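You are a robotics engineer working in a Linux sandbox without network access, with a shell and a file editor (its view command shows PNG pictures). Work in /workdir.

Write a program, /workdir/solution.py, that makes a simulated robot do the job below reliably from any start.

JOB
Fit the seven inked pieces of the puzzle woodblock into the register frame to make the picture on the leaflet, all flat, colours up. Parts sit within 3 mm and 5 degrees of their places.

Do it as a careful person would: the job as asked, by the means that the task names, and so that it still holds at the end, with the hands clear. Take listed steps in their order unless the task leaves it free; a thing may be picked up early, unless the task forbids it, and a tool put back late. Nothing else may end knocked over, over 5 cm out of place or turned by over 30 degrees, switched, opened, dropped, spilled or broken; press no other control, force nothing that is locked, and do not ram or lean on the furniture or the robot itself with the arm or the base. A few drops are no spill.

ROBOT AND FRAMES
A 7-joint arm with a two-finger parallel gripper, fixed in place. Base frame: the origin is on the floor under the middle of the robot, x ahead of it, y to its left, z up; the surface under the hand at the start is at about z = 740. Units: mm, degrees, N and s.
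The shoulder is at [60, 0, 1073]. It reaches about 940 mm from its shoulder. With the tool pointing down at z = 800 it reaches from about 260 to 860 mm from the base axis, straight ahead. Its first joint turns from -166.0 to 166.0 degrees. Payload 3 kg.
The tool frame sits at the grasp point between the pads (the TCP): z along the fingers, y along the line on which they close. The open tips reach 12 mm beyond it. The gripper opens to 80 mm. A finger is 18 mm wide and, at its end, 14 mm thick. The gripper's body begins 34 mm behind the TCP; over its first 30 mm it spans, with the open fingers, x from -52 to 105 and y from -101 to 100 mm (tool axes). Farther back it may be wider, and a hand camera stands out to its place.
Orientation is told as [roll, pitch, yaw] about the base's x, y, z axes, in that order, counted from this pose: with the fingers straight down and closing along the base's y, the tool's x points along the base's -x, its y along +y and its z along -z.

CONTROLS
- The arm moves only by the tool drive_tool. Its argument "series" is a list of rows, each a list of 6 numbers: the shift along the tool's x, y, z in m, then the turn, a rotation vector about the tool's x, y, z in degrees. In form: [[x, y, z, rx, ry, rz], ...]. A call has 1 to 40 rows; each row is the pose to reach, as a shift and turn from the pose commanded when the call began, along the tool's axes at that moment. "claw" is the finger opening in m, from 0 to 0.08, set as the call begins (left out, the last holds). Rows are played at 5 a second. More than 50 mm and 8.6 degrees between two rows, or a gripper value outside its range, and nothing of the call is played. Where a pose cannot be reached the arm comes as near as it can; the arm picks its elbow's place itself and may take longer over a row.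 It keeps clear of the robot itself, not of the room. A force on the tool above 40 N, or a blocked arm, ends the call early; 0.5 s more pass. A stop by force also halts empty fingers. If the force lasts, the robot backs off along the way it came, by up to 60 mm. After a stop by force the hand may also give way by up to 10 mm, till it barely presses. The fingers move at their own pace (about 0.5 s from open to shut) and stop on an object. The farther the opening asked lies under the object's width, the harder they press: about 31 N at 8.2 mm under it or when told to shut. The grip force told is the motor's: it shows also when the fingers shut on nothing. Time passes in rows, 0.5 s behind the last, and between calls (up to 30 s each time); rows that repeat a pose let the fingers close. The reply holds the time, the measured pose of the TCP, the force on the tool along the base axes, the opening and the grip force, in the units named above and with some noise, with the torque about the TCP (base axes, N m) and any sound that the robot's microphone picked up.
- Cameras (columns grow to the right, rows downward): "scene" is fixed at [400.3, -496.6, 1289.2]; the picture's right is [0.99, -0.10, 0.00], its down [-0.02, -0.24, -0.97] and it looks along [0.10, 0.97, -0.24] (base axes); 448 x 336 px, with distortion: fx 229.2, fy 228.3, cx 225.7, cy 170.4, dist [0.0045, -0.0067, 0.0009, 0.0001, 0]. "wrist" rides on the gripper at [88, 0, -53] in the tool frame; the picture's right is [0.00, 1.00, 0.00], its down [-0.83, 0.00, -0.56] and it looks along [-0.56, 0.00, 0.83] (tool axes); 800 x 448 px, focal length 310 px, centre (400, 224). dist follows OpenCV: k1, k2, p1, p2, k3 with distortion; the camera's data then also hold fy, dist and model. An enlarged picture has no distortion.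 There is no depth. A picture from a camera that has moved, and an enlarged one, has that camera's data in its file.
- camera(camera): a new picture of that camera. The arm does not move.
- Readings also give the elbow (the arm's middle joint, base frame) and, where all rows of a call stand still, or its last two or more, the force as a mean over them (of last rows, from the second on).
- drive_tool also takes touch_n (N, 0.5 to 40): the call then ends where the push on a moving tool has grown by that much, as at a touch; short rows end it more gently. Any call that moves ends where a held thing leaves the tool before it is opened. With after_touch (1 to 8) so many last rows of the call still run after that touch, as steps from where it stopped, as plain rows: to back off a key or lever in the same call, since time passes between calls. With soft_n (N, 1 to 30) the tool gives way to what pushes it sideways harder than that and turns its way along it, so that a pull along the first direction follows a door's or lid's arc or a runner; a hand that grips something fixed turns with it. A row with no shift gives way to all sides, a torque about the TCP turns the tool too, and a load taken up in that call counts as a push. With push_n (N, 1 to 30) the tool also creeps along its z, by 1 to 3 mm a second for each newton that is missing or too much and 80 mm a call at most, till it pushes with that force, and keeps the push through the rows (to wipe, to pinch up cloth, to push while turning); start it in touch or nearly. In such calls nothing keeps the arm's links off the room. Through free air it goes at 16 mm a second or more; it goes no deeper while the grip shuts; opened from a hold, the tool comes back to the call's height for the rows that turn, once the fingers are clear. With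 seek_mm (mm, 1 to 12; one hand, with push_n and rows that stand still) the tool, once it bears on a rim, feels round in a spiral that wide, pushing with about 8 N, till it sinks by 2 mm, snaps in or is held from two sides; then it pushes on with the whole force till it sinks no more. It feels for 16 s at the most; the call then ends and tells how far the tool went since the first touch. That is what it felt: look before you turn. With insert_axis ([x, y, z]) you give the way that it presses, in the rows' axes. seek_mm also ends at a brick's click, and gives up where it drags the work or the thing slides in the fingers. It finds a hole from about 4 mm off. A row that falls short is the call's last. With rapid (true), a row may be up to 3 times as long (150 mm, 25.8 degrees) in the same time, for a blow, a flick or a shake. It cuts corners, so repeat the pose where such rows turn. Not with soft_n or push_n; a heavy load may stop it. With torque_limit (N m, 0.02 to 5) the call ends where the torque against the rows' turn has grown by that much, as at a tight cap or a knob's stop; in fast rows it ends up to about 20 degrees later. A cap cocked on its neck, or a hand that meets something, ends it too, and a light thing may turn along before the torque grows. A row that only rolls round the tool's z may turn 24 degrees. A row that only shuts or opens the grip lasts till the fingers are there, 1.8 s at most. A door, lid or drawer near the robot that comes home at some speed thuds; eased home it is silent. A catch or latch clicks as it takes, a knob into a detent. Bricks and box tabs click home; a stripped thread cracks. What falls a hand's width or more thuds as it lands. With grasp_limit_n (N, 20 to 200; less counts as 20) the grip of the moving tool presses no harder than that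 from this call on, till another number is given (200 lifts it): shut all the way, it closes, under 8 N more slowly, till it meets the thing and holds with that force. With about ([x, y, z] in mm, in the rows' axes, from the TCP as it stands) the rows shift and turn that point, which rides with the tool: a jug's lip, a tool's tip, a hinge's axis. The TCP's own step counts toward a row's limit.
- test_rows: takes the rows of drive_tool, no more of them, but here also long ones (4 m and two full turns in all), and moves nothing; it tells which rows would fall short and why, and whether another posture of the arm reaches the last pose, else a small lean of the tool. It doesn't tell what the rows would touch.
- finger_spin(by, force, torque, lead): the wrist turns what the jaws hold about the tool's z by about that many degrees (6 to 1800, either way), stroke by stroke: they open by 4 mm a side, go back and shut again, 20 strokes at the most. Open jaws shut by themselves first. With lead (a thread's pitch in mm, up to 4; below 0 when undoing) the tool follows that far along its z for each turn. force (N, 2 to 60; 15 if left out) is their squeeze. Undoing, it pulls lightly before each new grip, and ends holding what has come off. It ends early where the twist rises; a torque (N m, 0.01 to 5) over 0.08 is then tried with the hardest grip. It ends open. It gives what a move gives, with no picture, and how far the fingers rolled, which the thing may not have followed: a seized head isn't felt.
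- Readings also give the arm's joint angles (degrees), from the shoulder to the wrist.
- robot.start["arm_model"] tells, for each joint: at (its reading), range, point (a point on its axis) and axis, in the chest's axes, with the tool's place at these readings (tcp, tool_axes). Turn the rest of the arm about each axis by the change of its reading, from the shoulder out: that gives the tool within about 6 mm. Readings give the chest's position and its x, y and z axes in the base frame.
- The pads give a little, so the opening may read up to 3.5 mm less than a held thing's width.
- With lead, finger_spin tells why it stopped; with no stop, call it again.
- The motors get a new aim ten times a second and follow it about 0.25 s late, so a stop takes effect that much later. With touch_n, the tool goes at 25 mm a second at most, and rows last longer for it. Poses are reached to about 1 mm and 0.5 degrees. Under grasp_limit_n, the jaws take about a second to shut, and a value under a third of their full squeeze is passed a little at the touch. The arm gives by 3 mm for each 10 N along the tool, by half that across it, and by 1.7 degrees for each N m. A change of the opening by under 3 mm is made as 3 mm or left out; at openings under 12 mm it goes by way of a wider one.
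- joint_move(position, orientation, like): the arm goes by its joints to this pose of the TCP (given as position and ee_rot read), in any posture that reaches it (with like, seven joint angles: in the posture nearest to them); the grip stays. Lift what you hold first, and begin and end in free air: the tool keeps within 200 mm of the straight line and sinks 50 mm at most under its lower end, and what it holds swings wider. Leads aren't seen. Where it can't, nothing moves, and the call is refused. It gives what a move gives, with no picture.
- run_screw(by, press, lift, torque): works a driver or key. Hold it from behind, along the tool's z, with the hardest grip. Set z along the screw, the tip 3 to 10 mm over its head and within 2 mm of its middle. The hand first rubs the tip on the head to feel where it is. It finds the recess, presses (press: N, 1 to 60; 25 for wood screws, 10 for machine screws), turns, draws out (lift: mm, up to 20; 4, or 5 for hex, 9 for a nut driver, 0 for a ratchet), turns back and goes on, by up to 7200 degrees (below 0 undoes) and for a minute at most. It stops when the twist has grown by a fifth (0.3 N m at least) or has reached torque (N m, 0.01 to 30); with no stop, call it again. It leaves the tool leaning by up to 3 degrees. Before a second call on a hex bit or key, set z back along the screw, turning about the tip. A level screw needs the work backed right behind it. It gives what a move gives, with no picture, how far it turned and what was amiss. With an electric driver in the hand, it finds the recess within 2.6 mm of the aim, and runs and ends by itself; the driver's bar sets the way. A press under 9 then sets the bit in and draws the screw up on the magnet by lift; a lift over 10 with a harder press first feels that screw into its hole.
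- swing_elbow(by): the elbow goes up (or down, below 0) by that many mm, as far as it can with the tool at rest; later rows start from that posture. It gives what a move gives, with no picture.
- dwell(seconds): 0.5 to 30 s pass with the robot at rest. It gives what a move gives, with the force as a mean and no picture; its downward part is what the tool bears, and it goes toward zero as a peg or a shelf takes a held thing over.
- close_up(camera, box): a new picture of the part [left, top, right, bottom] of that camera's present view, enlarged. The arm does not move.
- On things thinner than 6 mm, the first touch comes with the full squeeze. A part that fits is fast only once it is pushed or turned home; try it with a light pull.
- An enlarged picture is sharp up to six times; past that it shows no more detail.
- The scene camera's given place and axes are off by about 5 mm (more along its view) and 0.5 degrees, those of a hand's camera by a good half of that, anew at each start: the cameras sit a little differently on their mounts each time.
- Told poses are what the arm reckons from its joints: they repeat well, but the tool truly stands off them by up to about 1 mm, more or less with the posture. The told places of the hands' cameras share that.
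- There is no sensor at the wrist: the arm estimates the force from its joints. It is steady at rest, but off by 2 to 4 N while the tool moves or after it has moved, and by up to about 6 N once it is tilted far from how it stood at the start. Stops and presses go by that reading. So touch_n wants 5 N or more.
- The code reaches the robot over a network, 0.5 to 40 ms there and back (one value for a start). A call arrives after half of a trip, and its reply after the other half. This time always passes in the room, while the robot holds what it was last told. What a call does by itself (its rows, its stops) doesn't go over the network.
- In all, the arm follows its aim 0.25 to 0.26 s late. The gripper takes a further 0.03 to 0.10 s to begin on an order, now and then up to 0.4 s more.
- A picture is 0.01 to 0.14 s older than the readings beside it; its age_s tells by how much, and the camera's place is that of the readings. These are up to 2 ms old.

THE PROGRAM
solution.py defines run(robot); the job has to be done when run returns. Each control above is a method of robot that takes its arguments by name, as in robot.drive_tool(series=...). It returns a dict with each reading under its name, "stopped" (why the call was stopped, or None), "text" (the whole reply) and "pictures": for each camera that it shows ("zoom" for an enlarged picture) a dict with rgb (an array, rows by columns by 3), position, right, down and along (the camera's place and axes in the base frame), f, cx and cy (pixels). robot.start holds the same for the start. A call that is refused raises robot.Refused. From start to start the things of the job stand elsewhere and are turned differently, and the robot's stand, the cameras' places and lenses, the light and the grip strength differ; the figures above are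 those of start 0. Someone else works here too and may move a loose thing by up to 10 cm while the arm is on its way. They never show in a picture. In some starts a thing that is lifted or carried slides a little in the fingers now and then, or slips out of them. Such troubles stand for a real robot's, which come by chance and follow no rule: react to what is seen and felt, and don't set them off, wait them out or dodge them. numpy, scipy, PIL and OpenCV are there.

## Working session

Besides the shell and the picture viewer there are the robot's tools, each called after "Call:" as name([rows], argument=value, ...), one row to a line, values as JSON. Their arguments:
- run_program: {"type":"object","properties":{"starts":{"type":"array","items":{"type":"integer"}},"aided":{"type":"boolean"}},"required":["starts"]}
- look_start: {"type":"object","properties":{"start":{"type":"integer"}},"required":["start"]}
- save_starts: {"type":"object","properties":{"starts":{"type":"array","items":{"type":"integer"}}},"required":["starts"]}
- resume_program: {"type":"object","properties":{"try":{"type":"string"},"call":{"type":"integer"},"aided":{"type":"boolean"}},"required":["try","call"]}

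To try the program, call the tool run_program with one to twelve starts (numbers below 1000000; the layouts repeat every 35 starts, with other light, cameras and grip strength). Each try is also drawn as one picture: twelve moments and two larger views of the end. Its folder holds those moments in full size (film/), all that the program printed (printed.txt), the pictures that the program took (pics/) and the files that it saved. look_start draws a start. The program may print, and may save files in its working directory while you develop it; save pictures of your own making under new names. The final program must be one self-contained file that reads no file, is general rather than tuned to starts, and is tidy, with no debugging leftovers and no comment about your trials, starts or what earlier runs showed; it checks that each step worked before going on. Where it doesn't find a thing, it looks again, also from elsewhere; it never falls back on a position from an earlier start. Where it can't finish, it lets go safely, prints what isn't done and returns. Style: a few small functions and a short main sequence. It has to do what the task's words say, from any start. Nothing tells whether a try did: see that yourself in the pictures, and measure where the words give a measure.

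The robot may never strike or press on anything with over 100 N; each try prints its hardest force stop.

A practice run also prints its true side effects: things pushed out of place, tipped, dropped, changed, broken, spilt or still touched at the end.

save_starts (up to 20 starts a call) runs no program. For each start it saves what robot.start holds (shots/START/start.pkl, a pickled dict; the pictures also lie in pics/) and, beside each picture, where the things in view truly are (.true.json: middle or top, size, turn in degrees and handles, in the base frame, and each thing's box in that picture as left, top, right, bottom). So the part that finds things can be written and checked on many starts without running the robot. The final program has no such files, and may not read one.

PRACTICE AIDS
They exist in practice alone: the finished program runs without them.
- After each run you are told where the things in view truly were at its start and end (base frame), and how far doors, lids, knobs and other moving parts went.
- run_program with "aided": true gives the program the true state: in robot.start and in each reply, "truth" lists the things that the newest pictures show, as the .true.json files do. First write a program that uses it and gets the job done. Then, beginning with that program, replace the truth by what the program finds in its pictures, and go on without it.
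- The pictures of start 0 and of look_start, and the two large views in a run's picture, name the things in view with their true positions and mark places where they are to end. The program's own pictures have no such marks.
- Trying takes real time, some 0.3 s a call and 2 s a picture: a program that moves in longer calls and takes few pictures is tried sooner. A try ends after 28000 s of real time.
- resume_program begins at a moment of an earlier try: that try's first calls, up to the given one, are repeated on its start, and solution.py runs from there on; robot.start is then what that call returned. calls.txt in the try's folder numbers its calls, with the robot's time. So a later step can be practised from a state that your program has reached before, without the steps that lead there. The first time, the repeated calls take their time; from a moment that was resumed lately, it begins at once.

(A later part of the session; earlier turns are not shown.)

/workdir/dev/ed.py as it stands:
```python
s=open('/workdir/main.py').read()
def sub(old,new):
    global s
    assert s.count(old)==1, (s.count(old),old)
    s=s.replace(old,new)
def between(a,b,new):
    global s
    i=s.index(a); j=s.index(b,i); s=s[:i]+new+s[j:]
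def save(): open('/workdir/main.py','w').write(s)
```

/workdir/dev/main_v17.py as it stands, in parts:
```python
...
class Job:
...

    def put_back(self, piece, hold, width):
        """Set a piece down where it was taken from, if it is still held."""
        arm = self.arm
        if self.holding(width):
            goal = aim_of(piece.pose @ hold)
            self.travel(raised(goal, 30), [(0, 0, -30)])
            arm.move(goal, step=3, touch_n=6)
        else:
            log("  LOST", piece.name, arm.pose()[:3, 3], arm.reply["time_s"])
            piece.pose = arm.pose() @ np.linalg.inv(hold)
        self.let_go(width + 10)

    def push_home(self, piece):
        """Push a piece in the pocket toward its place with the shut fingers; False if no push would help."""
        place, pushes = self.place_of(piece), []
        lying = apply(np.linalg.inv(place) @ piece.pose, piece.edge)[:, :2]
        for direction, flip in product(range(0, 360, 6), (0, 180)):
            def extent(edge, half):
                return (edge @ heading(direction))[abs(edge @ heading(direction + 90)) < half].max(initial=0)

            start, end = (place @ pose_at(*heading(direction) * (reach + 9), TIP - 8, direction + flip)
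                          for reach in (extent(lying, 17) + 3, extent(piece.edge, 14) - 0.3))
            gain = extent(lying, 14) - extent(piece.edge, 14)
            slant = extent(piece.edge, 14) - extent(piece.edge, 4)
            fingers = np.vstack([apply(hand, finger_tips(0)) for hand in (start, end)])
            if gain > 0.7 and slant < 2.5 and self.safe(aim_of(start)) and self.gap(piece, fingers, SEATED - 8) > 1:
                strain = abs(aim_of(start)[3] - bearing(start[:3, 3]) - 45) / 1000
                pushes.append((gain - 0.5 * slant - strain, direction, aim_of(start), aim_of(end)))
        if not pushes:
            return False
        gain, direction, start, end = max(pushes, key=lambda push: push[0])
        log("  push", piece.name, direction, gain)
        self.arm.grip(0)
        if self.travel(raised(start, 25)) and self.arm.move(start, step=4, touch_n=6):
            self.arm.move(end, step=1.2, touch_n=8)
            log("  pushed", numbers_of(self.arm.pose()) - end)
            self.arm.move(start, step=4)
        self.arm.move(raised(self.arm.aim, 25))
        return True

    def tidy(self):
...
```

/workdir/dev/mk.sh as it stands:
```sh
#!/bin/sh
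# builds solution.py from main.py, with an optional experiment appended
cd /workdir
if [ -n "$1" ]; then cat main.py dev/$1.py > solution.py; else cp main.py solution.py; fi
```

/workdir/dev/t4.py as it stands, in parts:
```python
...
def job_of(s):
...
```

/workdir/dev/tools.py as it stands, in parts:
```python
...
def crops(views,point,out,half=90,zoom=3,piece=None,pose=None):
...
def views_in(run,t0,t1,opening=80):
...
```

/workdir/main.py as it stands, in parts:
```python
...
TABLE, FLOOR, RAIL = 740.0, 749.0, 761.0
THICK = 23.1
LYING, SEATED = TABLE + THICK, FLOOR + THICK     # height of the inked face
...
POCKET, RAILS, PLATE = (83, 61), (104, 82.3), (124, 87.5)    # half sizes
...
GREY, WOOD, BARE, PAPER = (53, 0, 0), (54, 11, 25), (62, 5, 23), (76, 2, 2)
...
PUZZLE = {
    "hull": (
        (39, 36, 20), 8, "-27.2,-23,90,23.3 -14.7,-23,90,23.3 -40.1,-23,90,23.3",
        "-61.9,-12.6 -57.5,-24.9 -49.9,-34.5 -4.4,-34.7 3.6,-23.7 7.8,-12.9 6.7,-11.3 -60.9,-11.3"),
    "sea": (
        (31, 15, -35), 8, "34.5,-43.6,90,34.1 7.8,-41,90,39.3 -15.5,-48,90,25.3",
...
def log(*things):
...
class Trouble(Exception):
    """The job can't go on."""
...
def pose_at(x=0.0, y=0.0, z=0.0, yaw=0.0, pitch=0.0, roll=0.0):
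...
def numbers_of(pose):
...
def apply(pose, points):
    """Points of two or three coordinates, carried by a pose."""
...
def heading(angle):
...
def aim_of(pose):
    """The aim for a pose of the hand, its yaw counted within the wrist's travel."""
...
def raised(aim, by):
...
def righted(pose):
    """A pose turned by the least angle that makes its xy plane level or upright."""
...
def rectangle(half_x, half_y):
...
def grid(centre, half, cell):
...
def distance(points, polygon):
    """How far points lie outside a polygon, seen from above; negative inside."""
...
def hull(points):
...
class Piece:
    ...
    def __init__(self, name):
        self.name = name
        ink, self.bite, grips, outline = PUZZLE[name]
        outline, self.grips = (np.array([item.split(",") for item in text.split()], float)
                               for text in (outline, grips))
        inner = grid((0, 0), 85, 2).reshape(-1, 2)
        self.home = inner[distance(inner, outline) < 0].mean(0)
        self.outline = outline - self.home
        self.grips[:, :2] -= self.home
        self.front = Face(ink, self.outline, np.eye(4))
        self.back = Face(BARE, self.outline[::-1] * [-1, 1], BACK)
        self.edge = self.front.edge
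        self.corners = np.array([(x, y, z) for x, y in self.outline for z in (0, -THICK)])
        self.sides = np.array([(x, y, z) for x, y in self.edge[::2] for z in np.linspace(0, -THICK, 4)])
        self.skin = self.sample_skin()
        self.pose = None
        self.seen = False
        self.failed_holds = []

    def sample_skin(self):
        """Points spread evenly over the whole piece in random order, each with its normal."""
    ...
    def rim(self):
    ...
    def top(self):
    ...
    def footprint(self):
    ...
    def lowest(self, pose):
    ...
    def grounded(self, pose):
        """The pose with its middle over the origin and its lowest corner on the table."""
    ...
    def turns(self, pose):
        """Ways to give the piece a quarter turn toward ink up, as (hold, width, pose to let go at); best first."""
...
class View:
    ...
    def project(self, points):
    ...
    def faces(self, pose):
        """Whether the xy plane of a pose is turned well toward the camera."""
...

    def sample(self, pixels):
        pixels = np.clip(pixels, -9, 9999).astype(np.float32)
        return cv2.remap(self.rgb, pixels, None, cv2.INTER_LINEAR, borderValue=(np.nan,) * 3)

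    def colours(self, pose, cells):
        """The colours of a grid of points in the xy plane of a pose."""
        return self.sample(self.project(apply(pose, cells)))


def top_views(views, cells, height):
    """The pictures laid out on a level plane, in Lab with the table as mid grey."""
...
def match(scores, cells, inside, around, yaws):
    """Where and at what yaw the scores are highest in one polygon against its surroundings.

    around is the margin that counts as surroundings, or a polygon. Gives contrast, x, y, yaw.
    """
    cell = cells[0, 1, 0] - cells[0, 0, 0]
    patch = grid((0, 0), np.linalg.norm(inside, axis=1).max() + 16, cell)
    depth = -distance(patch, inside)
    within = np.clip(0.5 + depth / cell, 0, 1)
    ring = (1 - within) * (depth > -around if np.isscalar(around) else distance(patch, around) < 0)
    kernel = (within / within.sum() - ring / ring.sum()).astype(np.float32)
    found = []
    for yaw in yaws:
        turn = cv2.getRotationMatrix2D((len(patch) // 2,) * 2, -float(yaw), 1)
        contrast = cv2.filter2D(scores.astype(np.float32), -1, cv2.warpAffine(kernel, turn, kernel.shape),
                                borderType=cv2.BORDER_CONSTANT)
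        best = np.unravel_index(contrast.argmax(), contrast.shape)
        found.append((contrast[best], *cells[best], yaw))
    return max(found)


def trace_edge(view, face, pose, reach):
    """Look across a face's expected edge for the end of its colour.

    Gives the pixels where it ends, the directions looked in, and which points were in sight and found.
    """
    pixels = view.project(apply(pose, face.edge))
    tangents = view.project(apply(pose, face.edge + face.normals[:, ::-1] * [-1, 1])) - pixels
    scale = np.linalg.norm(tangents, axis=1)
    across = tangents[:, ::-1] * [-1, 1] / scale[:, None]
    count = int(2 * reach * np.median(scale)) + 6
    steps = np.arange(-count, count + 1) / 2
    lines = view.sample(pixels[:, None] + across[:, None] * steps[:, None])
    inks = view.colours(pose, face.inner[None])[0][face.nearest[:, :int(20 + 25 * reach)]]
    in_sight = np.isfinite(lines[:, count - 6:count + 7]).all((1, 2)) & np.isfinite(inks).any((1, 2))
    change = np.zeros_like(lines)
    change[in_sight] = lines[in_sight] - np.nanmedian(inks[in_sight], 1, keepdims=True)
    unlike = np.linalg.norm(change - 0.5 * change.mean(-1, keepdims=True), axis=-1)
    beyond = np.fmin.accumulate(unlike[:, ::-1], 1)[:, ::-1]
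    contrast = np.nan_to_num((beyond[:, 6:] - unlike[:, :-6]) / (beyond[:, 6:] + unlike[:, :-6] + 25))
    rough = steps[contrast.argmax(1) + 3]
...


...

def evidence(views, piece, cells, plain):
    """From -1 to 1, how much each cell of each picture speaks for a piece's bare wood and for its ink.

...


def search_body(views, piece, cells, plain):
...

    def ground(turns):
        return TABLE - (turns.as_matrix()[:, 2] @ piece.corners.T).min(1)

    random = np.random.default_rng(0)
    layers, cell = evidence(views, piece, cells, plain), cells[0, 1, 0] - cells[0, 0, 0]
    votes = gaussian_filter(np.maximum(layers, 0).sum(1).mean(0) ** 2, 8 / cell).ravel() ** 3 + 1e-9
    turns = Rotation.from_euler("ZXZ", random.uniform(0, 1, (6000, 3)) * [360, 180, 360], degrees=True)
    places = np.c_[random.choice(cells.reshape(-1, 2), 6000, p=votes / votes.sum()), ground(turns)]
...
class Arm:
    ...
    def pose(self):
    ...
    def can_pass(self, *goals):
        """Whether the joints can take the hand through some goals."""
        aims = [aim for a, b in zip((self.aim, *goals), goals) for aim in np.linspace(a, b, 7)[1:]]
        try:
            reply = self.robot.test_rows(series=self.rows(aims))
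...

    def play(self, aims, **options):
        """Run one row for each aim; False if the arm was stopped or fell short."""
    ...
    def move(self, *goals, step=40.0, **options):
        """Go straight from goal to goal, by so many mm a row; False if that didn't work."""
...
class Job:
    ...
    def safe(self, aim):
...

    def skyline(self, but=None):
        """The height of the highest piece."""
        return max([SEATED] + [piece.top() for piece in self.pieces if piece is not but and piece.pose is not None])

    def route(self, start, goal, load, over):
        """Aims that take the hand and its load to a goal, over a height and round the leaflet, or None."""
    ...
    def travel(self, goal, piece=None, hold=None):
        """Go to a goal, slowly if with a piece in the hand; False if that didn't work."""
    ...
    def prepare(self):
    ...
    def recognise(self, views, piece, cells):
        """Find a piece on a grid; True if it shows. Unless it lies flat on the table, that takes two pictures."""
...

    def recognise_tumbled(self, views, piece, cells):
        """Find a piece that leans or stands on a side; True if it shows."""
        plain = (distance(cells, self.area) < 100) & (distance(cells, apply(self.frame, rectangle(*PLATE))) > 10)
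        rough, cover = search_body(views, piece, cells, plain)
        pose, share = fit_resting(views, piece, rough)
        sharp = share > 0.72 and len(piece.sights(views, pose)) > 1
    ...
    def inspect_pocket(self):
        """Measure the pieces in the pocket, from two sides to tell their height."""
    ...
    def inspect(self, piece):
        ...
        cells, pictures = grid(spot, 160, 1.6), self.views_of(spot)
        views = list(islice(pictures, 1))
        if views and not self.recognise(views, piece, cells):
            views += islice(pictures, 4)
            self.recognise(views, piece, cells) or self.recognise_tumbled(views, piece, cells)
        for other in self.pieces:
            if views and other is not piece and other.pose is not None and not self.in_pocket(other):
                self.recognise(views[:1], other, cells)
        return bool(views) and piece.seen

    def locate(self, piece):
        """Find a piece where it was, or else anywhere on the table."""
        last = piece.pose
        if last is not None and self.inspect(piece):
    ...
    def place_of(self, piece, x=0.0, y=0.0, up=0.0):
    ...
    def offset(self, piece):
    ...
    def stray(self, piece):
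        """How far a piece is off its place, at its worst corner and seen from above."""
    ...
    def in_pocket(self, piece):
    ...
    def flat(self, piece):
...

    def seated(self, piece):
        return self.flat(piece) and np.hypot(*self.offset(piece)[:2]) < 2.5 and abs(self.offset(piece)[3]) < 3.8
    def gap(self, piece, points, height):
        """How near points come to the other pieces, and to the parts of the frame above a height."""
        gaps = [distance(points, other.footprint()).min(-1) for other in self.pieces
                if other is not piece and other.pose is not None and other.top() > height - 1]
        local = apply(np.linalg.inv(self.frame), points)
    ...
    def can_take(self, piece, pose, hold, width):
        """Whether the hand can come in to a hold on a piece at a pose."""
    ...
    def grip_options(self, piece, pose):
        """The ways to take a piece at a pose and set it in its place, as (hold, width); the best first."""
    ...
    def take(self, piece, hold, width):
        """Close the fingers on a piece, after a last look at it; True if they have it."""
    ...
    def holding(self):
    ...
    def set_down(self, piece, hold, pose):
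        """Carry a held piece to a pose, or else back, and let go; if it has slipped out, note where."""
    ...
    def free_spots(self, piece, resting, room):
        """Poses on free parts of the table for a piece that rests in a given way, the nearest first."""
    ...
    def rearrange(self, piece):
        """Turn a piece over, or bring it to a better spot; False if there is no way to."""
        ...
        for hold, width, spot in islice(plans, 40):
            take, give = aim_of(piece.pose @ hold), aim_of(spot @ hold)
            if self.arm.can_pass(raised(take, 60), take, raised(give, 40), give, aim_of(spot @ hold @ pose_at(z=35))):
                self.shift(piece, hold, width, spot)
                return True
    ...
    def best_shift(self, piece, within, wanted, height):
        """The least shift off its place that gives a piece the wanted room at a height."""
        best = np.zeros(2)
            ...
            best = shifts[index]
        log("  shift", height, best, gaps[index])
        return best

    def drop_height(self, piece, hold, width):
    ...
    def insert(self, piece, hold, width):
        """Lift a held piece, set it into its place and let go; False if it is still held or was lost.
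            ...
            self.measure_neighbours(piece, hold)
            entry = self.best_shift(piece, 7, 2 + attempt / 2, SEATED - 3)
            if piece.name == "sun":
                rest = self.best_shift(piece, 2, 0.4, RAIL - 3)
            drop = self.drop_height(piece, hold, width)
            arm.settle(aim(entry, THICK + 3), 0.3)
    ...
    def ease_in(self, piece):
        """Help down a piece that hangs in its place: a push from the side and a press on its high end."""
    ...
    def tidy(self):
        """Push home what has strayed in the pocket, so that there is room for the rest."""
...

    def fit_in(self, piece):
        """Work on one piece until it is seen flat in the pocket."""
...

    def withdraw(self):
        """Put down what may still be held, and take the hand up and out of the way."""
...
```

View /workdir/dev/v.png

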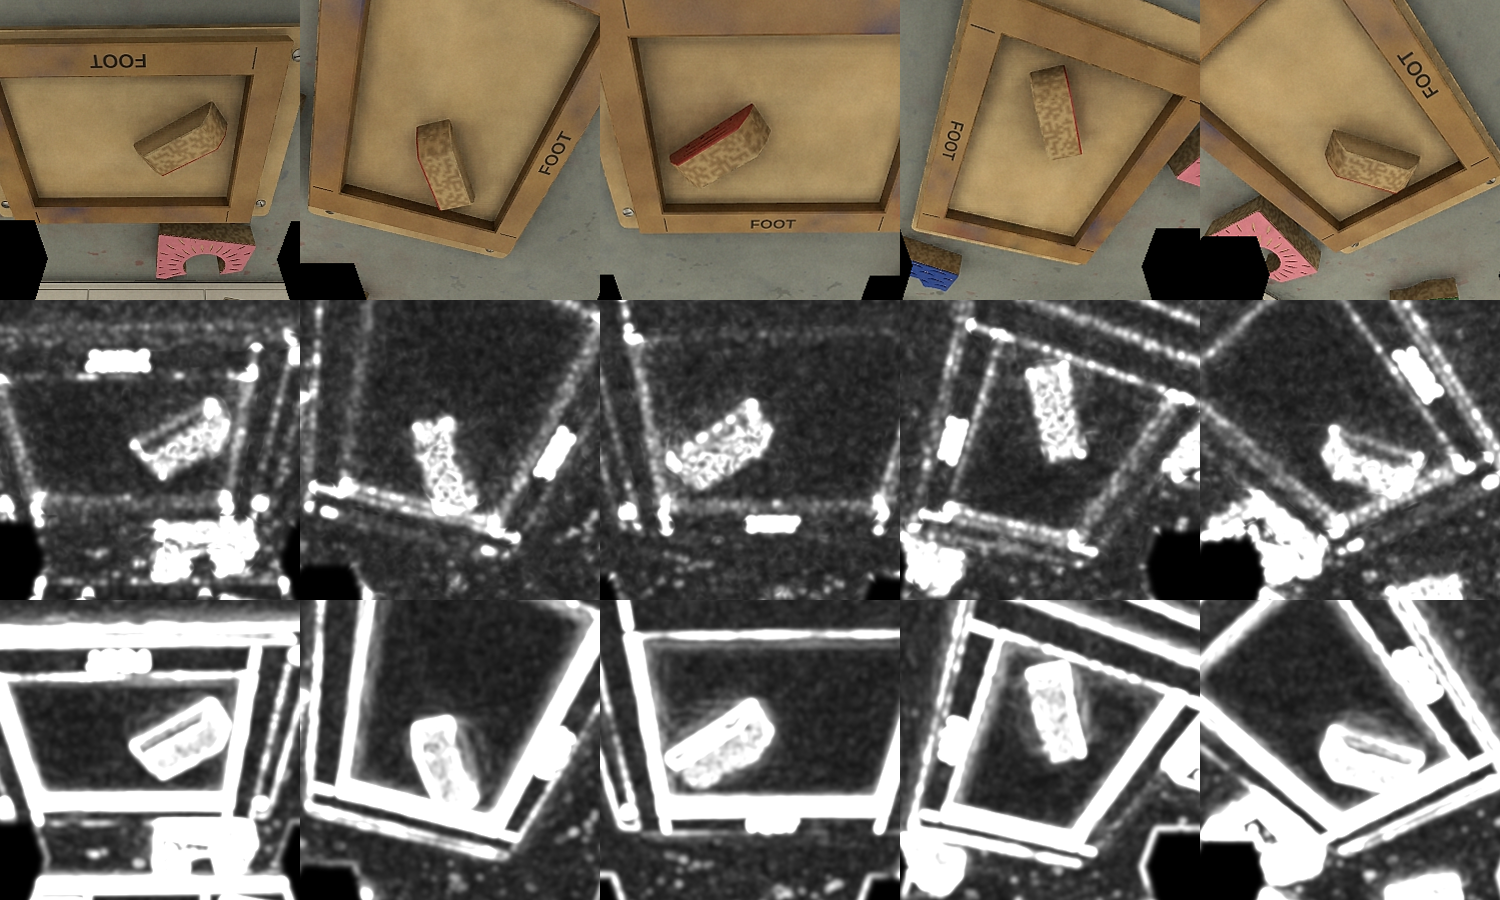

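```bash
cd /workdir && python3 - <<'EOF'
exec(open('dev/ed.py').read())
sub('''    def sample(self, pixels):
        pixels = np.clip(pixels, -9, 9999).astype(np.float32)
        return cv2.remap(self.rgb, pixels, None, cv2.INTER_LINEAR, borderValue=(np.nan,) * 3)

    def colours(self, pose, cells):
        """The colours of a grid of points in the xy plane of a pose."""
        return self.sample(self.project(apply(pose, cells)))
''','''    def on_table(self, points):
        """The spots of the table that points are in front of."""
        rays = points - self.eye
        return self.eye[:2] + rays[..., :2] * (TABLE - self.eye[2]) / rays[..., 2:]

    def colours(self, pose, cells):
        """The colours of a grid of points in the xy plane of a pose."""
        return sample(self.rgb, self.project(apply(pose, cells)))

    def mottled(self, cells):
        """Which spots of the table show a pattern, as the pieces' sawn sides do; straight edges don't count."""
        brightness = np.log(np.nan_to_num(self.rgb).sum(-1) + 60)
        down, right = (gaussian_filter(brightness, 0.9, order) for order in ((1, 0), (0, 1)))
        xx, yy, xy = (gaussian_filter(slopes, 2) for slopes in (right ** 2, down ** 2, right * down))
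        pattern = xx + yy - 1.1 * np.hypot(xx - yy, 2 * xy)
        return sample(pattern, self.project(apply(pose_at(z=TABLE), cells))) > 4 * np.median(pattern[pattern > 0])


def sample(picture, pixels):
    pixels = np.clip(pixels, -9, 9999).astype(np.float32)
    return cv2.remap(picture, pixels, None, cv2.INTER_LINEAR, borderValue=(np.nan,) * 3)
''')
sub('lines = view.sample(pixels','lines = sample(view.rgb, pixels')
between('def evidence(','    def ground(turns):','''def evidence(view, piece, cells, bare, smooth):
    """From -1 to 1, how much each cell of a picture speaks for a piece's sides, its inked face and its back.

    Hues are compared, which shade doesn't change. The masks tell where no wood belongs, and where smooth wood.
    """
    layer = top_views([view], cells, TABLE)[0]
    colours = np.array([piece.front.colour, BARE, GREY, *(ink for ink, *_ in PUZZLE.values())])
    seen, known = (lab[..., 1:] / (lab[..., :1] + 16) for lab in (layer, colours))
    kinds = np.linalg.norm(seen[..., None, :] - known, axis=-1).argmin(-1)
    ink, wood = kinds == 0, kinds == 1
    marks = np.full(layer.shape, -1.0)
    marks[ink] = -0.5, 1, -0.5
    marks[wood] = 0.2, -0.2, 0.2
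    marks[wood & smooth] = -0.5, -0.5, 0.3
    marks[wood & smooth & view.mottled(cells)] = 1, -0.2, 0.3
    marks[wood & bare] = 1, -0.2, 1
    return gaussian_filter(marks * np.isfinite(layer), (0.8, 0.8, 0))


def search_body(views, layers, piece, cells):
    """The pose, any way up, at which a piece best agrees with the evidence of several pictures, and how well."""
    def scores(turns, places, count):
        points, normals = np.einsum("nij,pkj->knpi", turns.as_matrix(), piece.skin[:count])
        parts, total, area = np.int8(piece.skin[:count, 1, 2]), 0, 0
        points = points + places[:, None]
        for view, layer in zip(views, layers):
            rays = points - view.eye
            weights = np.maximum(-(rays * normals).sum(-1), 0) / np.linalg.norm(rays, axis=-1) ** 3
            index = np.clip(np.round((view.on_table(points) - cells[0, 0]) / cell).astype(int), 0, len(cells) - 1)
            total += (weights * layer[index[..., 1], index[..., 0], parts]).sum(1)
            area += weights.sum(1)
        return total - 0.3 * area, total / area

''')
sub('''    layers, cell = evidence(views, piece, cells, plain), cells[0, 1, 0] - cells[0, 0, 0]
    votes = gaussian_filter(np.maximum(layers, 0).sum(1).mean(0) ** 2, 8 / cell).ravel() ** 3 + 1e-9
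''','''    cell = cells[0, 1, 0] - cells[0, 0, 0]
    votes = gaussian_filter(np.maximum(np.max(layers, -1) - 0.3, 0).mean(0) ** 2, 8 / cell).ravel() ** 2 + 1e-9
''')
sub('''        plain = (distance(cells, self.area) < 100) & (distance(cells, apply(self.frame, rectangle(*PLATE))) > 10)
        rough, cover = search_body(views, piece, cells, plain)
''','''        layers = [evidence(view, piece, cells, *self.backdrop(view, piece, cells)) for view in views]
        rough, cover = search_body(views, layers, piece, cells)
''')
sub('''    def recognise_tumbled(''','''    def backdrop(self, view, piece, cells):
        """Which cells of a picture would show no wood, and which smooth wood, if a piece weren't there."""
        plate = np.vstack([apply(self.frame @ pose_at(z=z - RAIL), rectangle(*PLATE)) for z in (TABLE, FLOOR + 6)])
        smooth = distance(cells, hull(view.on_table(plate))) < 3
        bare = ~smooth & (distance(cells, self.area) < 100)
        others = [other for other in self.others(piece) if other.seen]
        for other in others:
            clear = distance(cells, hull(view.on_table(apply(other.pose, other.corners)))) > 3
            bare, smooth = bare & clear, smooth & clear
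        for other in others:
            bare |= view.faces(other.pose) & (distance(cells, view.on_table(other.rim())) < -2)
        return bare, smooth

    def recognise_tumbled(''')
sub('''    def skyline(self, but=None):
        """The height of the highest piece."""
        return max([SEATED] + [piece.top() for piece in self.pieces if piece is not but and piece.pose is not None])
''','''    def others(self, piece):
        return [other for other in self.pieces if other is not piece and other.pose is not None]

    def skyline(self, but=None):
        """The height of the highest piece."""
        return max([SEATED] + [other.top() for other in self.others(but)])
''')
sub('''        gaps = [distance(points, other.footprint()).min(-1) for other in self.pieces
                if other is not piece and other.pose is not None and other.top() > height - 1]''','''        gaps = [distance(points, other.footprint()).min(-1) for other in self.others(piece) if other.top() > height - 1]''')
between('''        views = list(islice(pictures, 1))
''','''    def locate(''','''        views = list(islice(pictures, 1))
        if not views:
            return False
        for other in self.others(piece):
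            if not self.in_pocket(other):
                self.recognise(views, other, cells)
        if self.recognise(views, piece, cells):
            return True
        views += islice(pictures, 4)
        return self.recognise(views, piece, cells) or self.recognise_tumbled(views, piece, cells)

''')
sub('''        others = [other for other in self.others(piece) if other.seen]
        for other in others:
            clear''','''        for other in self.others(piece):
            clear''')
sub('''        for other in others:
            bare |=''','''        for other in self.others(piece):
            bare |=''')
save()
EOF
cat > dev/c67.py <<'EOF'
import sys; sys.path.insert(0,'/workdir/dev')
from t4 import *
main.log=lambda *a:print(*[np.round(t, 2).tolist() if isinstance(t, (np.ndarray, float)) else t for t in a])
j=job_of(67); V=views_in('025_start67',90,125); p=j.pieces[0]; p.pose=pose_at(511,441,LYING,-45)
cells=grid((511,441),160,1.6); t=time.time()
print(j.recognise_tumbled(V,p,cells),numbers_of(p.pose),p.lowest(p.pose),time.time()-t)
crops(V,(533,473,765),'dev/v.png',half=50,zoom=3,piece=p,pose=p.pose); a=np.array(Image.open('dev/v.png'))
E=np.hstack([cv2.resize(evidence(v,p,cells,*j.backdrop(v,p,cells))[::-1],(300,300)) for v in V])
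Image.fromarray(np.vstack([a,np.uint8(E*127+128)])).save('dev/v.png')
print(j.rearrange(p),steps,j.rearrange(p) if not j.grip_options(p,p.pose) else '',steps)
EOF
python3 dev/c67.py
```

```text
   body hull 0.78 [518.02, 475.71, 760.72]
   fit hull 3 sight 1.0 share 0.82 rms 0.58 shift [0.29, 1.15, -0.28, 1.34, -4.26, 0.78]
True [518.30479011 476.85986445 760.44531665 -11.5865661   -0.03354117 -87.91359858] 748.6911992716764 4.21774435043335
   test 
  topple hull [430.15, 397.71, 767.36, 78.41, 0.0, 0.0] [422.52, 360.48, 782.74, 78.41, 0.0, 0.0]
True ['0', 'topple'] True ['0', 'topple']
```

View /workdir/dev/v.png

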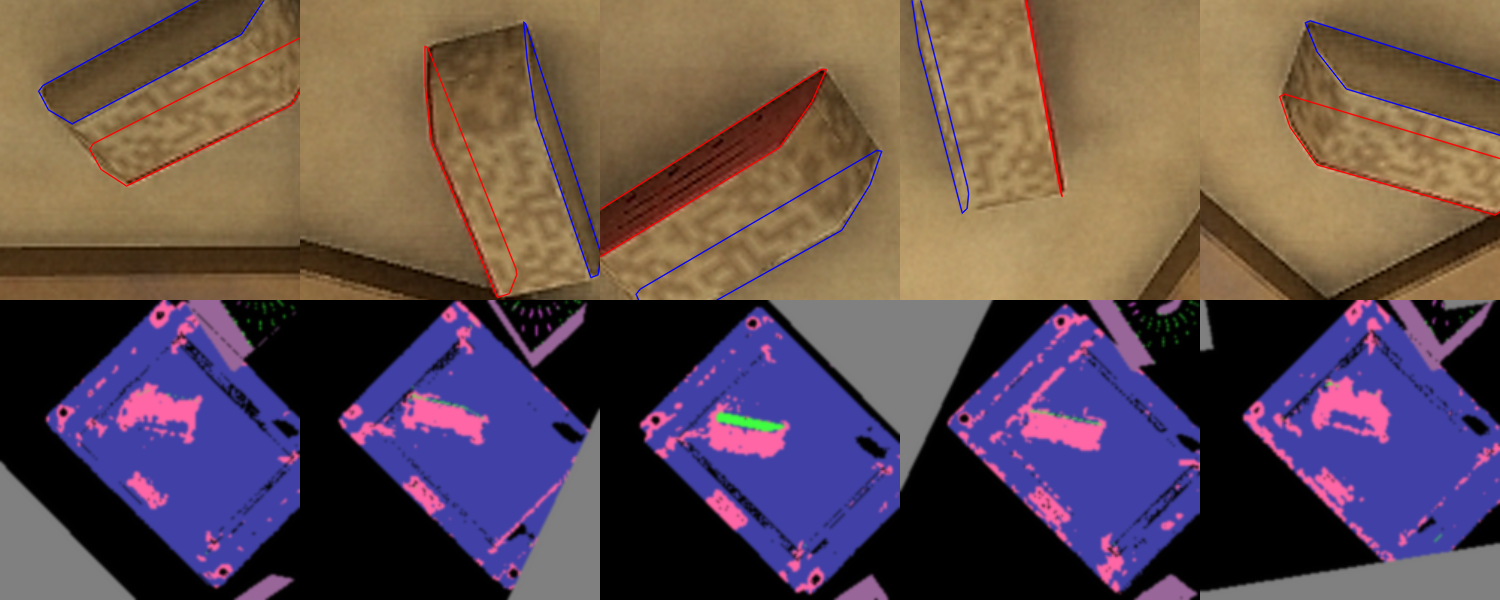

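```bash
cd /workdir && python3 - <<'EOF'
exec(open('dev/ed.py').read())
sub('''        aims = [aim for a, b in zip((self.aim, *goals), goals) for aim in np.linspace(a, b, 7)[1:]]
''','''        aims = [aim for a, b in zip((self.aim, *goals), goals) for aim in np.linspace(a, b, 1 + 40 // len(goals))[1:]]
''')
sub('''            take, give = aim_of(piece.pose @ hold), aim_of(spot @ hold)
            if self.arm.can_pass(raised(take, 60), take, raised(give, 40), give, aim_of(spot @ hold @ pose_at(z=35))):
''','''            hover, take, give, leave = (aim_of(pose @ hold @ pose_at(z=back)) for pose, back in
                                        ((piece.pose, 45), (piece.pose, 0), (spot, 0), (spot, 35)))
            way = self.route(self.arm.aim, hover, (), self.skyline())
            if way and self.arm.can_pass(*way, take, raised(give, 40), give, leave):
''')
save()
EOF
grep -a -B12 -A3 "passed its limit" runs/025_start69/log.txt | cut -c1-420; grep -a -n "force" runs/025_start69/calls.txt | head; grep -a -B3 -A2 " 44[0-9]\.[0-9] " runs/025_start69/calls.txt | cut -c1-200 | head -20
```

```text
   fit sun 1 sight 0.6 share 0.98 rms 0.22 shift [-1.15, 0.04, 0.16, 0.22, -0.93, -0.11]
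  hold [1.14, 1.14, 7.82, 6.78, 0.93, 0.1]
   fit hull 1 sight 0.62 share 1.0 rms 0.29 shift [-0.35, 0.12, -0.1, 0.0, -0.02, -0.0]
   fit sea 1 sight 0.62 share 1.0 rms 0.29 shift [-0.19, 0.25, 0.13, -0.04, 0.03, -0.03]
   fit headland 1 sight 0.5 share 0.98 rms 0.78 shift [0.01, 0.48, 0.18, -0.19, 0.03, 0.04]
   fit sail 1 sight 0.72 share 1.0 rms 0.27 shift [-0.07, 0.26, 0.09, 0.04, -0.03, -0.03]
   fit sky 1 sight 0.59 share 1.0 rms 0.37 shift [0.02, 0.47, 0.32, 0.08, 0.01, -0.02]
  shift 769.1 [-0.3, -0.57] 0.69
  shift 758.0 [0.0, -0.33] 0.41
   settled 5 [-0.25, -0.08, -0.08, -0.07, -0.23, -0.1]
   lower [-0.25, 0.42, -0.18, -0.07, -0.23, -0.1] [1.1, -0.5, -0.9]
   lower [0.17, 0.4, 0.59, -0.07, -0.33, -0.1] [1.1, 1.6, 0.1]
  NOT ARRIVED [495.93, -386.0, 784.91, -124.03, 0.93, 0.1] [0.27, -0.1, 0.69, -0.07, 0.07, -0.1] stopped in row 1: the force on the tool passed its limit at 40 N (the readings are from after the stop); the commanded pose is now the measured one [1.1, 0.2, -1.6] J [-23.4, 34.8, -17.2, 118.1, 21.8, 30.2, 67.4]
   fit hull 2 sight 1.0 share 0.99 rms 0.59 shift [0.12, -0.47, 0.66, 0.14, -0.52, -0.24]
   fit hull 2 sight 1.0 share 0.99 rms 0.61 shift [0.05, 0.03, 0.46, -0.06, -0.02, 0.01]
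   fit sea 2 sight 1.0 share 0.97 rms 0.3 shift [0.06, -0.49, 0.29, 0.02, -0.35, -0.39]
274 434.5 s drive_tool
275 436.8 s drive_tool
276 439.1 s drive_tool
277 441.5 s drive_tool
278 442.6 s drive_tool
279 445.1 s drive_tool
280 445.9 s drive_tool
281 447.3 s drive_tool
282 450.8 s drive_tool
283 452.0 s drive_tool
```

```bash
cd /workdir && python3 - <<'EOF'
exec(open('dev/ed.py').read())
sub('''        self.failed_holds = []
''','''        self.failed_holds = []
        self.setbacks = 0
''')
sub('''    def seated(self, piece):''','''    def placed(self, piece):
        return self.flat(piece) and self.stray(piece) < 3.5

    def seated(self, piece):''')
sub('''"""The least shift off its place that gives a piece the wanted room at a height."""''','''"""The least shift off its place that gives a piece the wanted room at a height, and the room it has."""''')
sub('''gaps[index])
        return best
''','''gaps[index])
        return best, gaps[index]
''')
sub('''            entry = self.best_shift(piece, 7, 2 + attempt / 2, SEATED - 3)
            if piece.name == "sun":
                rest = self.best_shift(piece, 2, 0.4, RAIL - 3)
''','''            entry, room = self.best_shift(piece, 7, 2 + attempt / 2, SEATED - 3)
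            if room < -1.5:
                return False
            if piece.name == "sun":
                rest = self.best_shift(piece, 2, 0.4, RAIL - 3)[0]
''')
between('    def fit_in(self, piece):','    def withdraw(','''    def put_back(self, piece, hold, width):
        """Lay a piece that didn't go in on the table, near where it was, and see how the pocket looks now."""
        spots = self.free_spots(piece, piece.grounded(righted(piece.pose)), 5)
        self.set_down(piece, hold, next((spot for spot in spots if self.can_take(piece, spot, hold, width)), piece.pose))
        self.inspect_pocket()

    def fit_in(self, piece):
        """Work on one piece until it is seen in its place; False if it can't be got there for now."""
        for _ in range(12):
            if not self.locate(piece):
                return False
            log("LOCATED", piece.name, numbers_of(piece.pose), "offset", self.offset(piece), "t", self.arm.reply["time_s"])
            if self.flat(piece):
                self.tidy()
            if self.placed(piece):
                return True
            options = self.grip_options(piece, piece.pose)
            if not options:
                if not (self.rearrange(piece) or self.ease_in(piece)):
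                    return False
            elif self.take(piece, *options[0]) and not self.insert(piece, *options[0]):
                blocked = self.holding()
                self.put_back(piece, *options[0])
                if blocked:
                    self.tidy()
                    return False
        return False

    def assemble(self):
        """Fit the pieces in, in the leaflet's order; one that fails twice waits for the others."""
        for _ in range(25):
            left = [piece for piece in self.pieces if not self.placed(piece) and piece.setbacks < 4]
            if not left:
                return
            piece = min(left, key=lambda piece: piece.setbacks // 2)
            if not self.fit_in(piece):
                log("SETBACK", piece.name)
                piece.setbacks += 1

''')
save()
EOF
cat > dev/exp_drop.py <<'EOF'


import pickle, time
_insert, _locate = Job.insert, Job.locate


def insert(self, piece, hold, width):
    if piece.name in self.dropped:
        return _insert(self, piece, hold, width)
    self.dropped.add(piece.name)
    arm, R = self.arm, self.random
    spread = R.choice([6, 20, 45])
    lean = R.choice([0, 0, 0, 35, 45])
    goal = aim_of(self.place_of(piece, *R.normal(0, spread, 2), THICK + 7 + lean / 2) @ hold @ pose_at(yaw=R.normal(0, spread), pitch=lean))
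    arm.move(raised(arm.aim, 28), step=10)
    low = piece.lowest(pose_at(*goal) @ np.linalg.inv(hold))
    goal = raised(goal, max(0, SEATED + 7 - low))
    if not self.safe(goal):
        return _insert(self, piece, hold, width)
    self.travel(goal, piece, hold)
    log("DROP", piece.name, int(spread), int(lean))
    step = np.r_[heading(R.uniform(0, 360)) * 8, 0, 0, 0, 0]
    if self.holding():
        arm.play([arm.aim + step * k for k in (1, 2, 3)], claw=min(0.08, (width + 20) / 1000))
        arm.play([arm.aim])
    return False


def locate(self, piece):
    t0 = self.arm.reply["time_s"]
    before = [p.pose for p in self.pieces]
    found = _locate(self, piece)
    self.record.append(dict(name=piece.name, t0=t0, t1=self.arm.reply["time_s"], found=found, before=before, after=[p.pose for p in self.pieces],
                            frame=self.frame, leaflet=self.leaflet, area=self.area, mount=self.arm.mount, aim=self.arm.aim))
    pickle.dump(self.record, open("record.pkl", "wb"))
    return found


Job.insert, Job.locate = insert, locate


def run(robot):
    job = Job(robot)
    job.dropped, job.record = set(), []
    job.prepare()
    job.random = np.random.default_rng(int(abs(job.frame[0, 3]) * 1000))
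    fit_in = job.fit_in

    def guarded(piece):
        if piece.setbacks >= 2:
            raise Trouble(piece.name)
        return fit_in(piece)

    job.fit_in = guarded
    try:
        job.assemble()
    except Trouble as trouble:
        print("STUCK", trouble)
    print([piece.name for piece in job.pieces if not job.seated(piece)])
EOF
dev/mk.sh exp_drop
```

```text
(no output)
```

Call:
run_program(starts=[0,2,4,6,8,12,15,17])

```text
start 0: the program crashed; ended at 536 s after 380 calls; force stops 0; side effects: none; picture: runs/026_start0/film.png
truly, at the start (base frame, mm): sea piece middle [519.0, 252.0, 752.0], turned 51.0 degrees; hull piece middle [151.0, 408.0, 752.0], turned -141.0 degrees; sail piece middle [631.0, 380.0, 752.0], turned 50.0 degrees; headland piece middle [141.0, 625.0, 752.0], turned 144.0 degrees; sun piece middle [789.0, 328.0, 752.0], turned -119.0 degrees; sky piece middle [149.0, 786.0, 752.0], turned 144.0 degrees; cloud piece middle [277.0, 690.0, 752.0], turned 74.0 degrees
truly, at the end (base frame, mm): sea piece middle [355.0, 354.0, 823.0], turned 122.0 degrees; hull piece middle [428.0, 495.0, 761.0], turned -48.0 degrees; sail piece middle [631.0, 380.0, 752.0], turned 50.0 degrees; headland piece middle [141.0, 625.0, 752.0], turned 144.0 degrees; sun piece middle [789.0, 328.0, 752.0], turned -119.0 degrees; sky piece middle [149.0, 786.0, 752.0], turned 144.0 degrees; cloud piece middle [277.0, 690.0, 752.0], turned 74.0 degrees
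Traceback (most recent call last):
  File "solution.py", line 1432, in run
    job.assemble()
    ~~~~~~~~~~~~^^
  File "solution.py", line 1352, in assemble
    if not self.fit_in(piece):
           ~~~~~~~~~~~^^^^^^^
  File "solution.py", line 1428, in guarded
    return fit_in(piece)
  File "solution.py", line 1326, in fit_in
    if not self.locate(piece):
           ~~~~~~~~~~~^^^^^^^
  File "solution.py", line 1408, in locate
    found = _locate(self, piece)
  File "solution.py", line 970, in locate
    if last is not None and self.inspect(piece):
                            ~~~~~~~~~~~~^^^^^^^
  File "solution.py", line 951, in inspect
    self.inspect_pocket()
    ~~~~~~~~~~~~~~~~~~~^^
  File "solution.py", line 946, in inspect_pocket
    self.recognise(views, piece, grid(spot, 130, 1.6))
    ~~~~~~~~~~~~~~^^^^^^^^^^^^^^^^^^^^^^^^^^^^^^^^^^^^
  File "solution.py", line 900, in recognise
    for guess in chain([piece.pose], chain.from_iterable(level)):
                 ~~~~~^^^^^^^^^^^^^^^^^^^^^^^^^^^^^^^^^^^^^^^^^^
  File "solution.py", line 897, in <genexpr>
    level = (search(views, face, cells, height) for face, height in product((piece.front, piece.back), heights))
             ~~~~~~^^^^^^^^^^^^^^^^^^^^^^^^^^^^
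  File "solution.py", line 509, in search
    scores = likeness(top_views(views, cells, height), face.colour)
  File "solution.py", line 406, in likeness
    alike = 1 / (1 + (((layers - colour) / [15, hue_span, hue_span]) ** 2).sum(-1) ** 2)
                        ~~~~~~~^~~~~~~~
ValueError: operands could not be broadcast together with shapes (0,) (3,)

start 2: the program ran to its end; ended at 1128 s after 699 calls; force stops 0; side effects: none; picture: runs/026_start2/film.png
truly, at the start (base frame, mm): sea piece middle [720.0, -43.0, 752.0], turned -6.0 degrees; hull piece middle [422.0, 218.0, 752.0], turned -17.0 degrees; sail piece middle [387.0, 103.0, 752.0], turned -26.0 degrees; headland piece middle [478.0, 553.0, 752.0], turned -121.0 degrees; sun piece middle [828.0, -151.0, 752.0], turned 44.0 degrees; sky piece middle [611.0, 414.0, 752.0], turned 35.0 degrees; cloud piece middle [677.0, 644.0, 752.0], turned 85.0 degrees
truly, at the end (base frame, mm): sea piece middle [554.0, 213.0, 761.0], turned -85.0 degrees; hull piece middle [570.0, 241.0, 761.0], turned -85.0 degrees; sail piece middle [617.0, 246.0, 761.0], turned -85.0 degrees; headland piece middle [593.0, 171.0, 761.0], turned -86.0 degrees; sun piece middle [620.0, 177.0, 761.0], turned -83.0 degrees; sky piece middle [623.0, 183.0, 761.0], turned -85.0 degrees; cloud piece middle [607.0, 269.0, 761.0], turned -85.0 degrees; leaflet middle [912.0, 246.0, 873.0], turned -85.0 degrees
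[]

start 4: the program ran to its end; ended at 1088 s after 672 calls; force stops 0; side effects: none; picture: runs/026_start4/film.png
truly, at the start (base frame, mm): sea piece middle [697.0, 152.0, 752.0], turned 29.0 degrees; hull piece middle [328.0, 405.0, 752.0], turned 17.0 degrees; sail piece middle [644.0, 537.0, 752.0], turned -146.0 degrees; headland piece middle [252.0, 694.0, 752.0], turned 26.0 degrees; sun piece middle [420.0, 337.0, 752.0], turned 59.0 degrees; sky piece middle [487.0, 674.0, 752.0], turned 97.0 degrees; cloud piece middle [314.0, 596.0, 752.0], turned 97.0 degrees
truly, at the end (base frame, mm): sea piece middle [501.0, 387.0, 761.0], turned -51.0 degrees; hull piece middle [497.0, 420.0, 761.0], turned -50.0 degrees; sail piece middle [533.0, 451.0, 761.0], turned -51.0 degrees; headland piece middle [556.0, 376.0, 761.0], turned -51.0 degrees; sun piece middle [576.0, 393.0, 761.0], turned -50.0 degrees; sky piece middle [575.0, 401.0, 761.0], turned -51.0 degrees; cloud piece middle [696.0, 485.0, 752.0], turned -174.0 degrees; leaflet middle [779.0, 616.0, 873.0], turned -51.0 degrees
STUCK cloud
['cloud']

start 6: the program ran to its end; ended at 1553 s after 938 calls; force stops 0; side effects: none; picture: runs/026_start6/film.png
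truly, at the start (base frame, mm): sea piece middle [407.0, -171.0, 752.0], turned 158.0 degrees; hull piece middle [448.0, 54.0, 752.0], turned -115.0 degrees; sail piece middle [773.0, -257.0, 752.0], turned -165.0 degrees; headland piece middle [543.0, 331.0, 752.0], turned 152.0 degrees; sun piece middle [673.0, -187.0, 752.0], turned 45.0 degrees; sky piece middle [738.0, 37.0, 752.0], turned 94.0 degrees; cloud piece middle [689.0, 418.0, 752.0], turned -143.0 degrees
truly, at the end (base frame, mm): sea piece middle [544.0, 102.0, 761.0], turned -91.0 degrees; hull piece middle [562.0, 129.0, 761.0], turned -91.0 degrees; sail piece middle [526.0, 296.0, 752.0], turned 126.0 degrees; headland piece middle [579.0, 57.0, 761.0], turned -91.0 degrees; sun piece middle [607.0, 59.0, 761.0], turned -92.0 degrees; sky piece middle [611.0, 66.0, 761.0], turned -91.0 degrees; cloud piece middle [603.0, 153.0, 761.0], turned -91.0 degrees; leaflet middle [904.0, 98.0, 873.0], turned -91.0 degrees
STUCK hull
['hull', 'sail']

start 8: the program ran to its end; ended at 1805 s after 1055 calls; force stops 0; side effects: none; picture: runs/026_start8/film.png
truly, at the start (base frame, mm): sea piece middle [649.0, -298.0, 752.0], turned 93.0 degrees; hull piece middle [765.0, -2.0, 752.0], turned 75.0 degrees; sail piece middle [744.0, -213.0, 752.0], turned 48.0 degrees; headland piece middle [415.0, 35.0, 752.0], turned -29.0 degrees; sun piece middle [548.0, -151.0, 752.0], turned 43.0 degrees; sky piece middle [579.0, 277.0, 752.0], turned 98.0 degrees; cloud piece middle [703.0, 304.0, 752.0], turned -67.0 degrees
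truly, at the end (base frame, mm): sea piece middle [577.0, 66.0, 767.0], turned -99.0 degrees; hull piece middle [545.0, 88.0, 768.0], turned -98.0 degrees; sail piece middle [745.0, -211.0, 752.0], turned 49.0 degrees; headland piece middle [606.0, 15.0, 761.0], turned -100.0 degrees; sun piece middle [637.0, -12.0, 761.0], turned 153.0 degrees; sky piece middle [628.0, 55.0, 776.0], turned -82.0 degrees; cloud piece middle [716.0, 301.0, 752.0], turned -70.0 degrees; leaflet middle [921.0, 31.0, 873.0], turned -82.0 degrees
STUCK hull
['hull', 'sea', 'headland', 'sail', 'sky', 'sun', 'cloud']

start 12: the program ran to its end; ended at 1076 s after 673 calls; force stops 0; side effects: none; picture: runs/026_start12/film.png
truly, at the start (base frame, mm): sea piece middle [452.0, -321.0, 752.0], turned -141.0 degrees; hull piece middle [783.0, -65.0, 752.0], turned -95.0 degrees; sail piece middle [637.0, -315.0, 752.0], turned -13.0 degrees; headland piece middle [788.0, 138.0, 752.0], turned -104.0 degrees; sun piece middle [759.0, -282.0, 752.0], turned -15.0 degrees; sky piece middle [483.0, 141.0, 752.0], turned -148.0 degrees; cloud piece middle [460.0, 302.0, 752.0], turned -26.0 degrees
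truly, at the end (base frame, mm): sea piece middle [578.0, -93.0, 761.0], turned -96.0 degrees; hull piece middle [598.0, -68.0, 761.0], turned -97.0 degrees; sail piece middle [646.0, -72.0, 761.0], turned -96.0 degrees; headland piece middle [608.0, -141.0, 761.0], turned -96.0 degrees; sun piece middle [634.0, -142.0, 761.0], turned -96.0 degrees; sky piece middle [639.0, -135.0, 761.0], turned -96.0 degrees; cloud piece middle [642.0, -47.0, 761.0], turned -97.0 degrees; leaflet middle [939.0, -106.0, 873.0], turned -98.0 degrees
[]

start 15: the program ran to its end; ended at 1235 s after 731 calls; force stops 0; side effects: none; picture: runs/026_start15/film.png
truly, at the start (base frame, mm): sea piece middle [703.0, 280.0, 752.0], turned 135.0 degrees; hull piece middle [383.0, 352.0, 752.0], turned 139.0 degrees; sail piece middle [744.0, 406.0, 752.0], turned 174.0 degrees; headland piece middle [335.0, 472.0, 752.0], turned -60.0 degrees; sun piece middle [684.0, 151.0, 752.0], turned 116.0 degrees; sky piece middle [440.0, 641.0, 752.0], turned 69.0 degrees; cloud piece middle [259.0, 620.0, 752.0], turned -1.0 degrees
truly, at the end (base frame, mm): sea piece middle [506.0, 408.0, 761.0], turned -48.0 degrees; hull piece middle [501.0, 439.0, 761.0], turned -48.0 degrees; sail piece middle [535.0, 472.0, 761.0], turned -47.0 degrees; headland piece middle [562.0, 398.0, 761.0], turned -48.0 degrees; sun piece middle [581.0, 418.0, 761.0], turned -48.0 degrees; sky piece middle [580.0, 426.0, 761.0], turned -47.0 degrees; cloud piece middle [513.0, 486.0, 761.0], turned -48.0 degrees; leaflet middle [747.0, 647.0, 873.0], turned -47.0 degrees
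[]

start 17: the program ran to its end; ended at 1027 s after 659 calls; force stops 0; side effects: none; picture: runs/026_start17/film.png
truly, at the start (base frame, mm): sea piece middle [506.0, -275.0, 752.0], turned 176.0 degrees; hull piece middle [696.0, 167.0, 752.0], turned -96.0 degrees; sail piece middle [440.0, -56.0, 752.0], turned -134.0 degrees; headland piece middle [696.0, 263.0, 752.0], turned -130.0 degrees; sun piece middle [686.0, -240.0, 752.0], turned -142.0 degrees; sky piece middle [535.0, 288.0, 752.0], turned -62.0 degrees; cloud piece middle [620.0, 424.0, 752.0], turned 68.0 degrees
truly, at the end (base frame, mm): sea piece middle [581.0, -8.0, 761.0], turned -91.0 degrees; hull piece middle [599.0, 18.0, 761.0], turned -91.0 degrees; sail piece middle [647.0, 19.0, 761.0], turned -91.0 degrees; headland piece middle [615.0, -53.0, 761.0], turned -91.0 degrees; sun piece middle [642.0, -52.0, 761.0], turned -91.0 degrees; sky piece middle [646.0, -45.0, 761.0], turned -91.0 degrees; cloud piece middle [641.0, 44.0, 761.0], turned -91.0 degrees; leaflet middle [926.0, -24.0, 873.0], turned -87.0 degrees
[]
```

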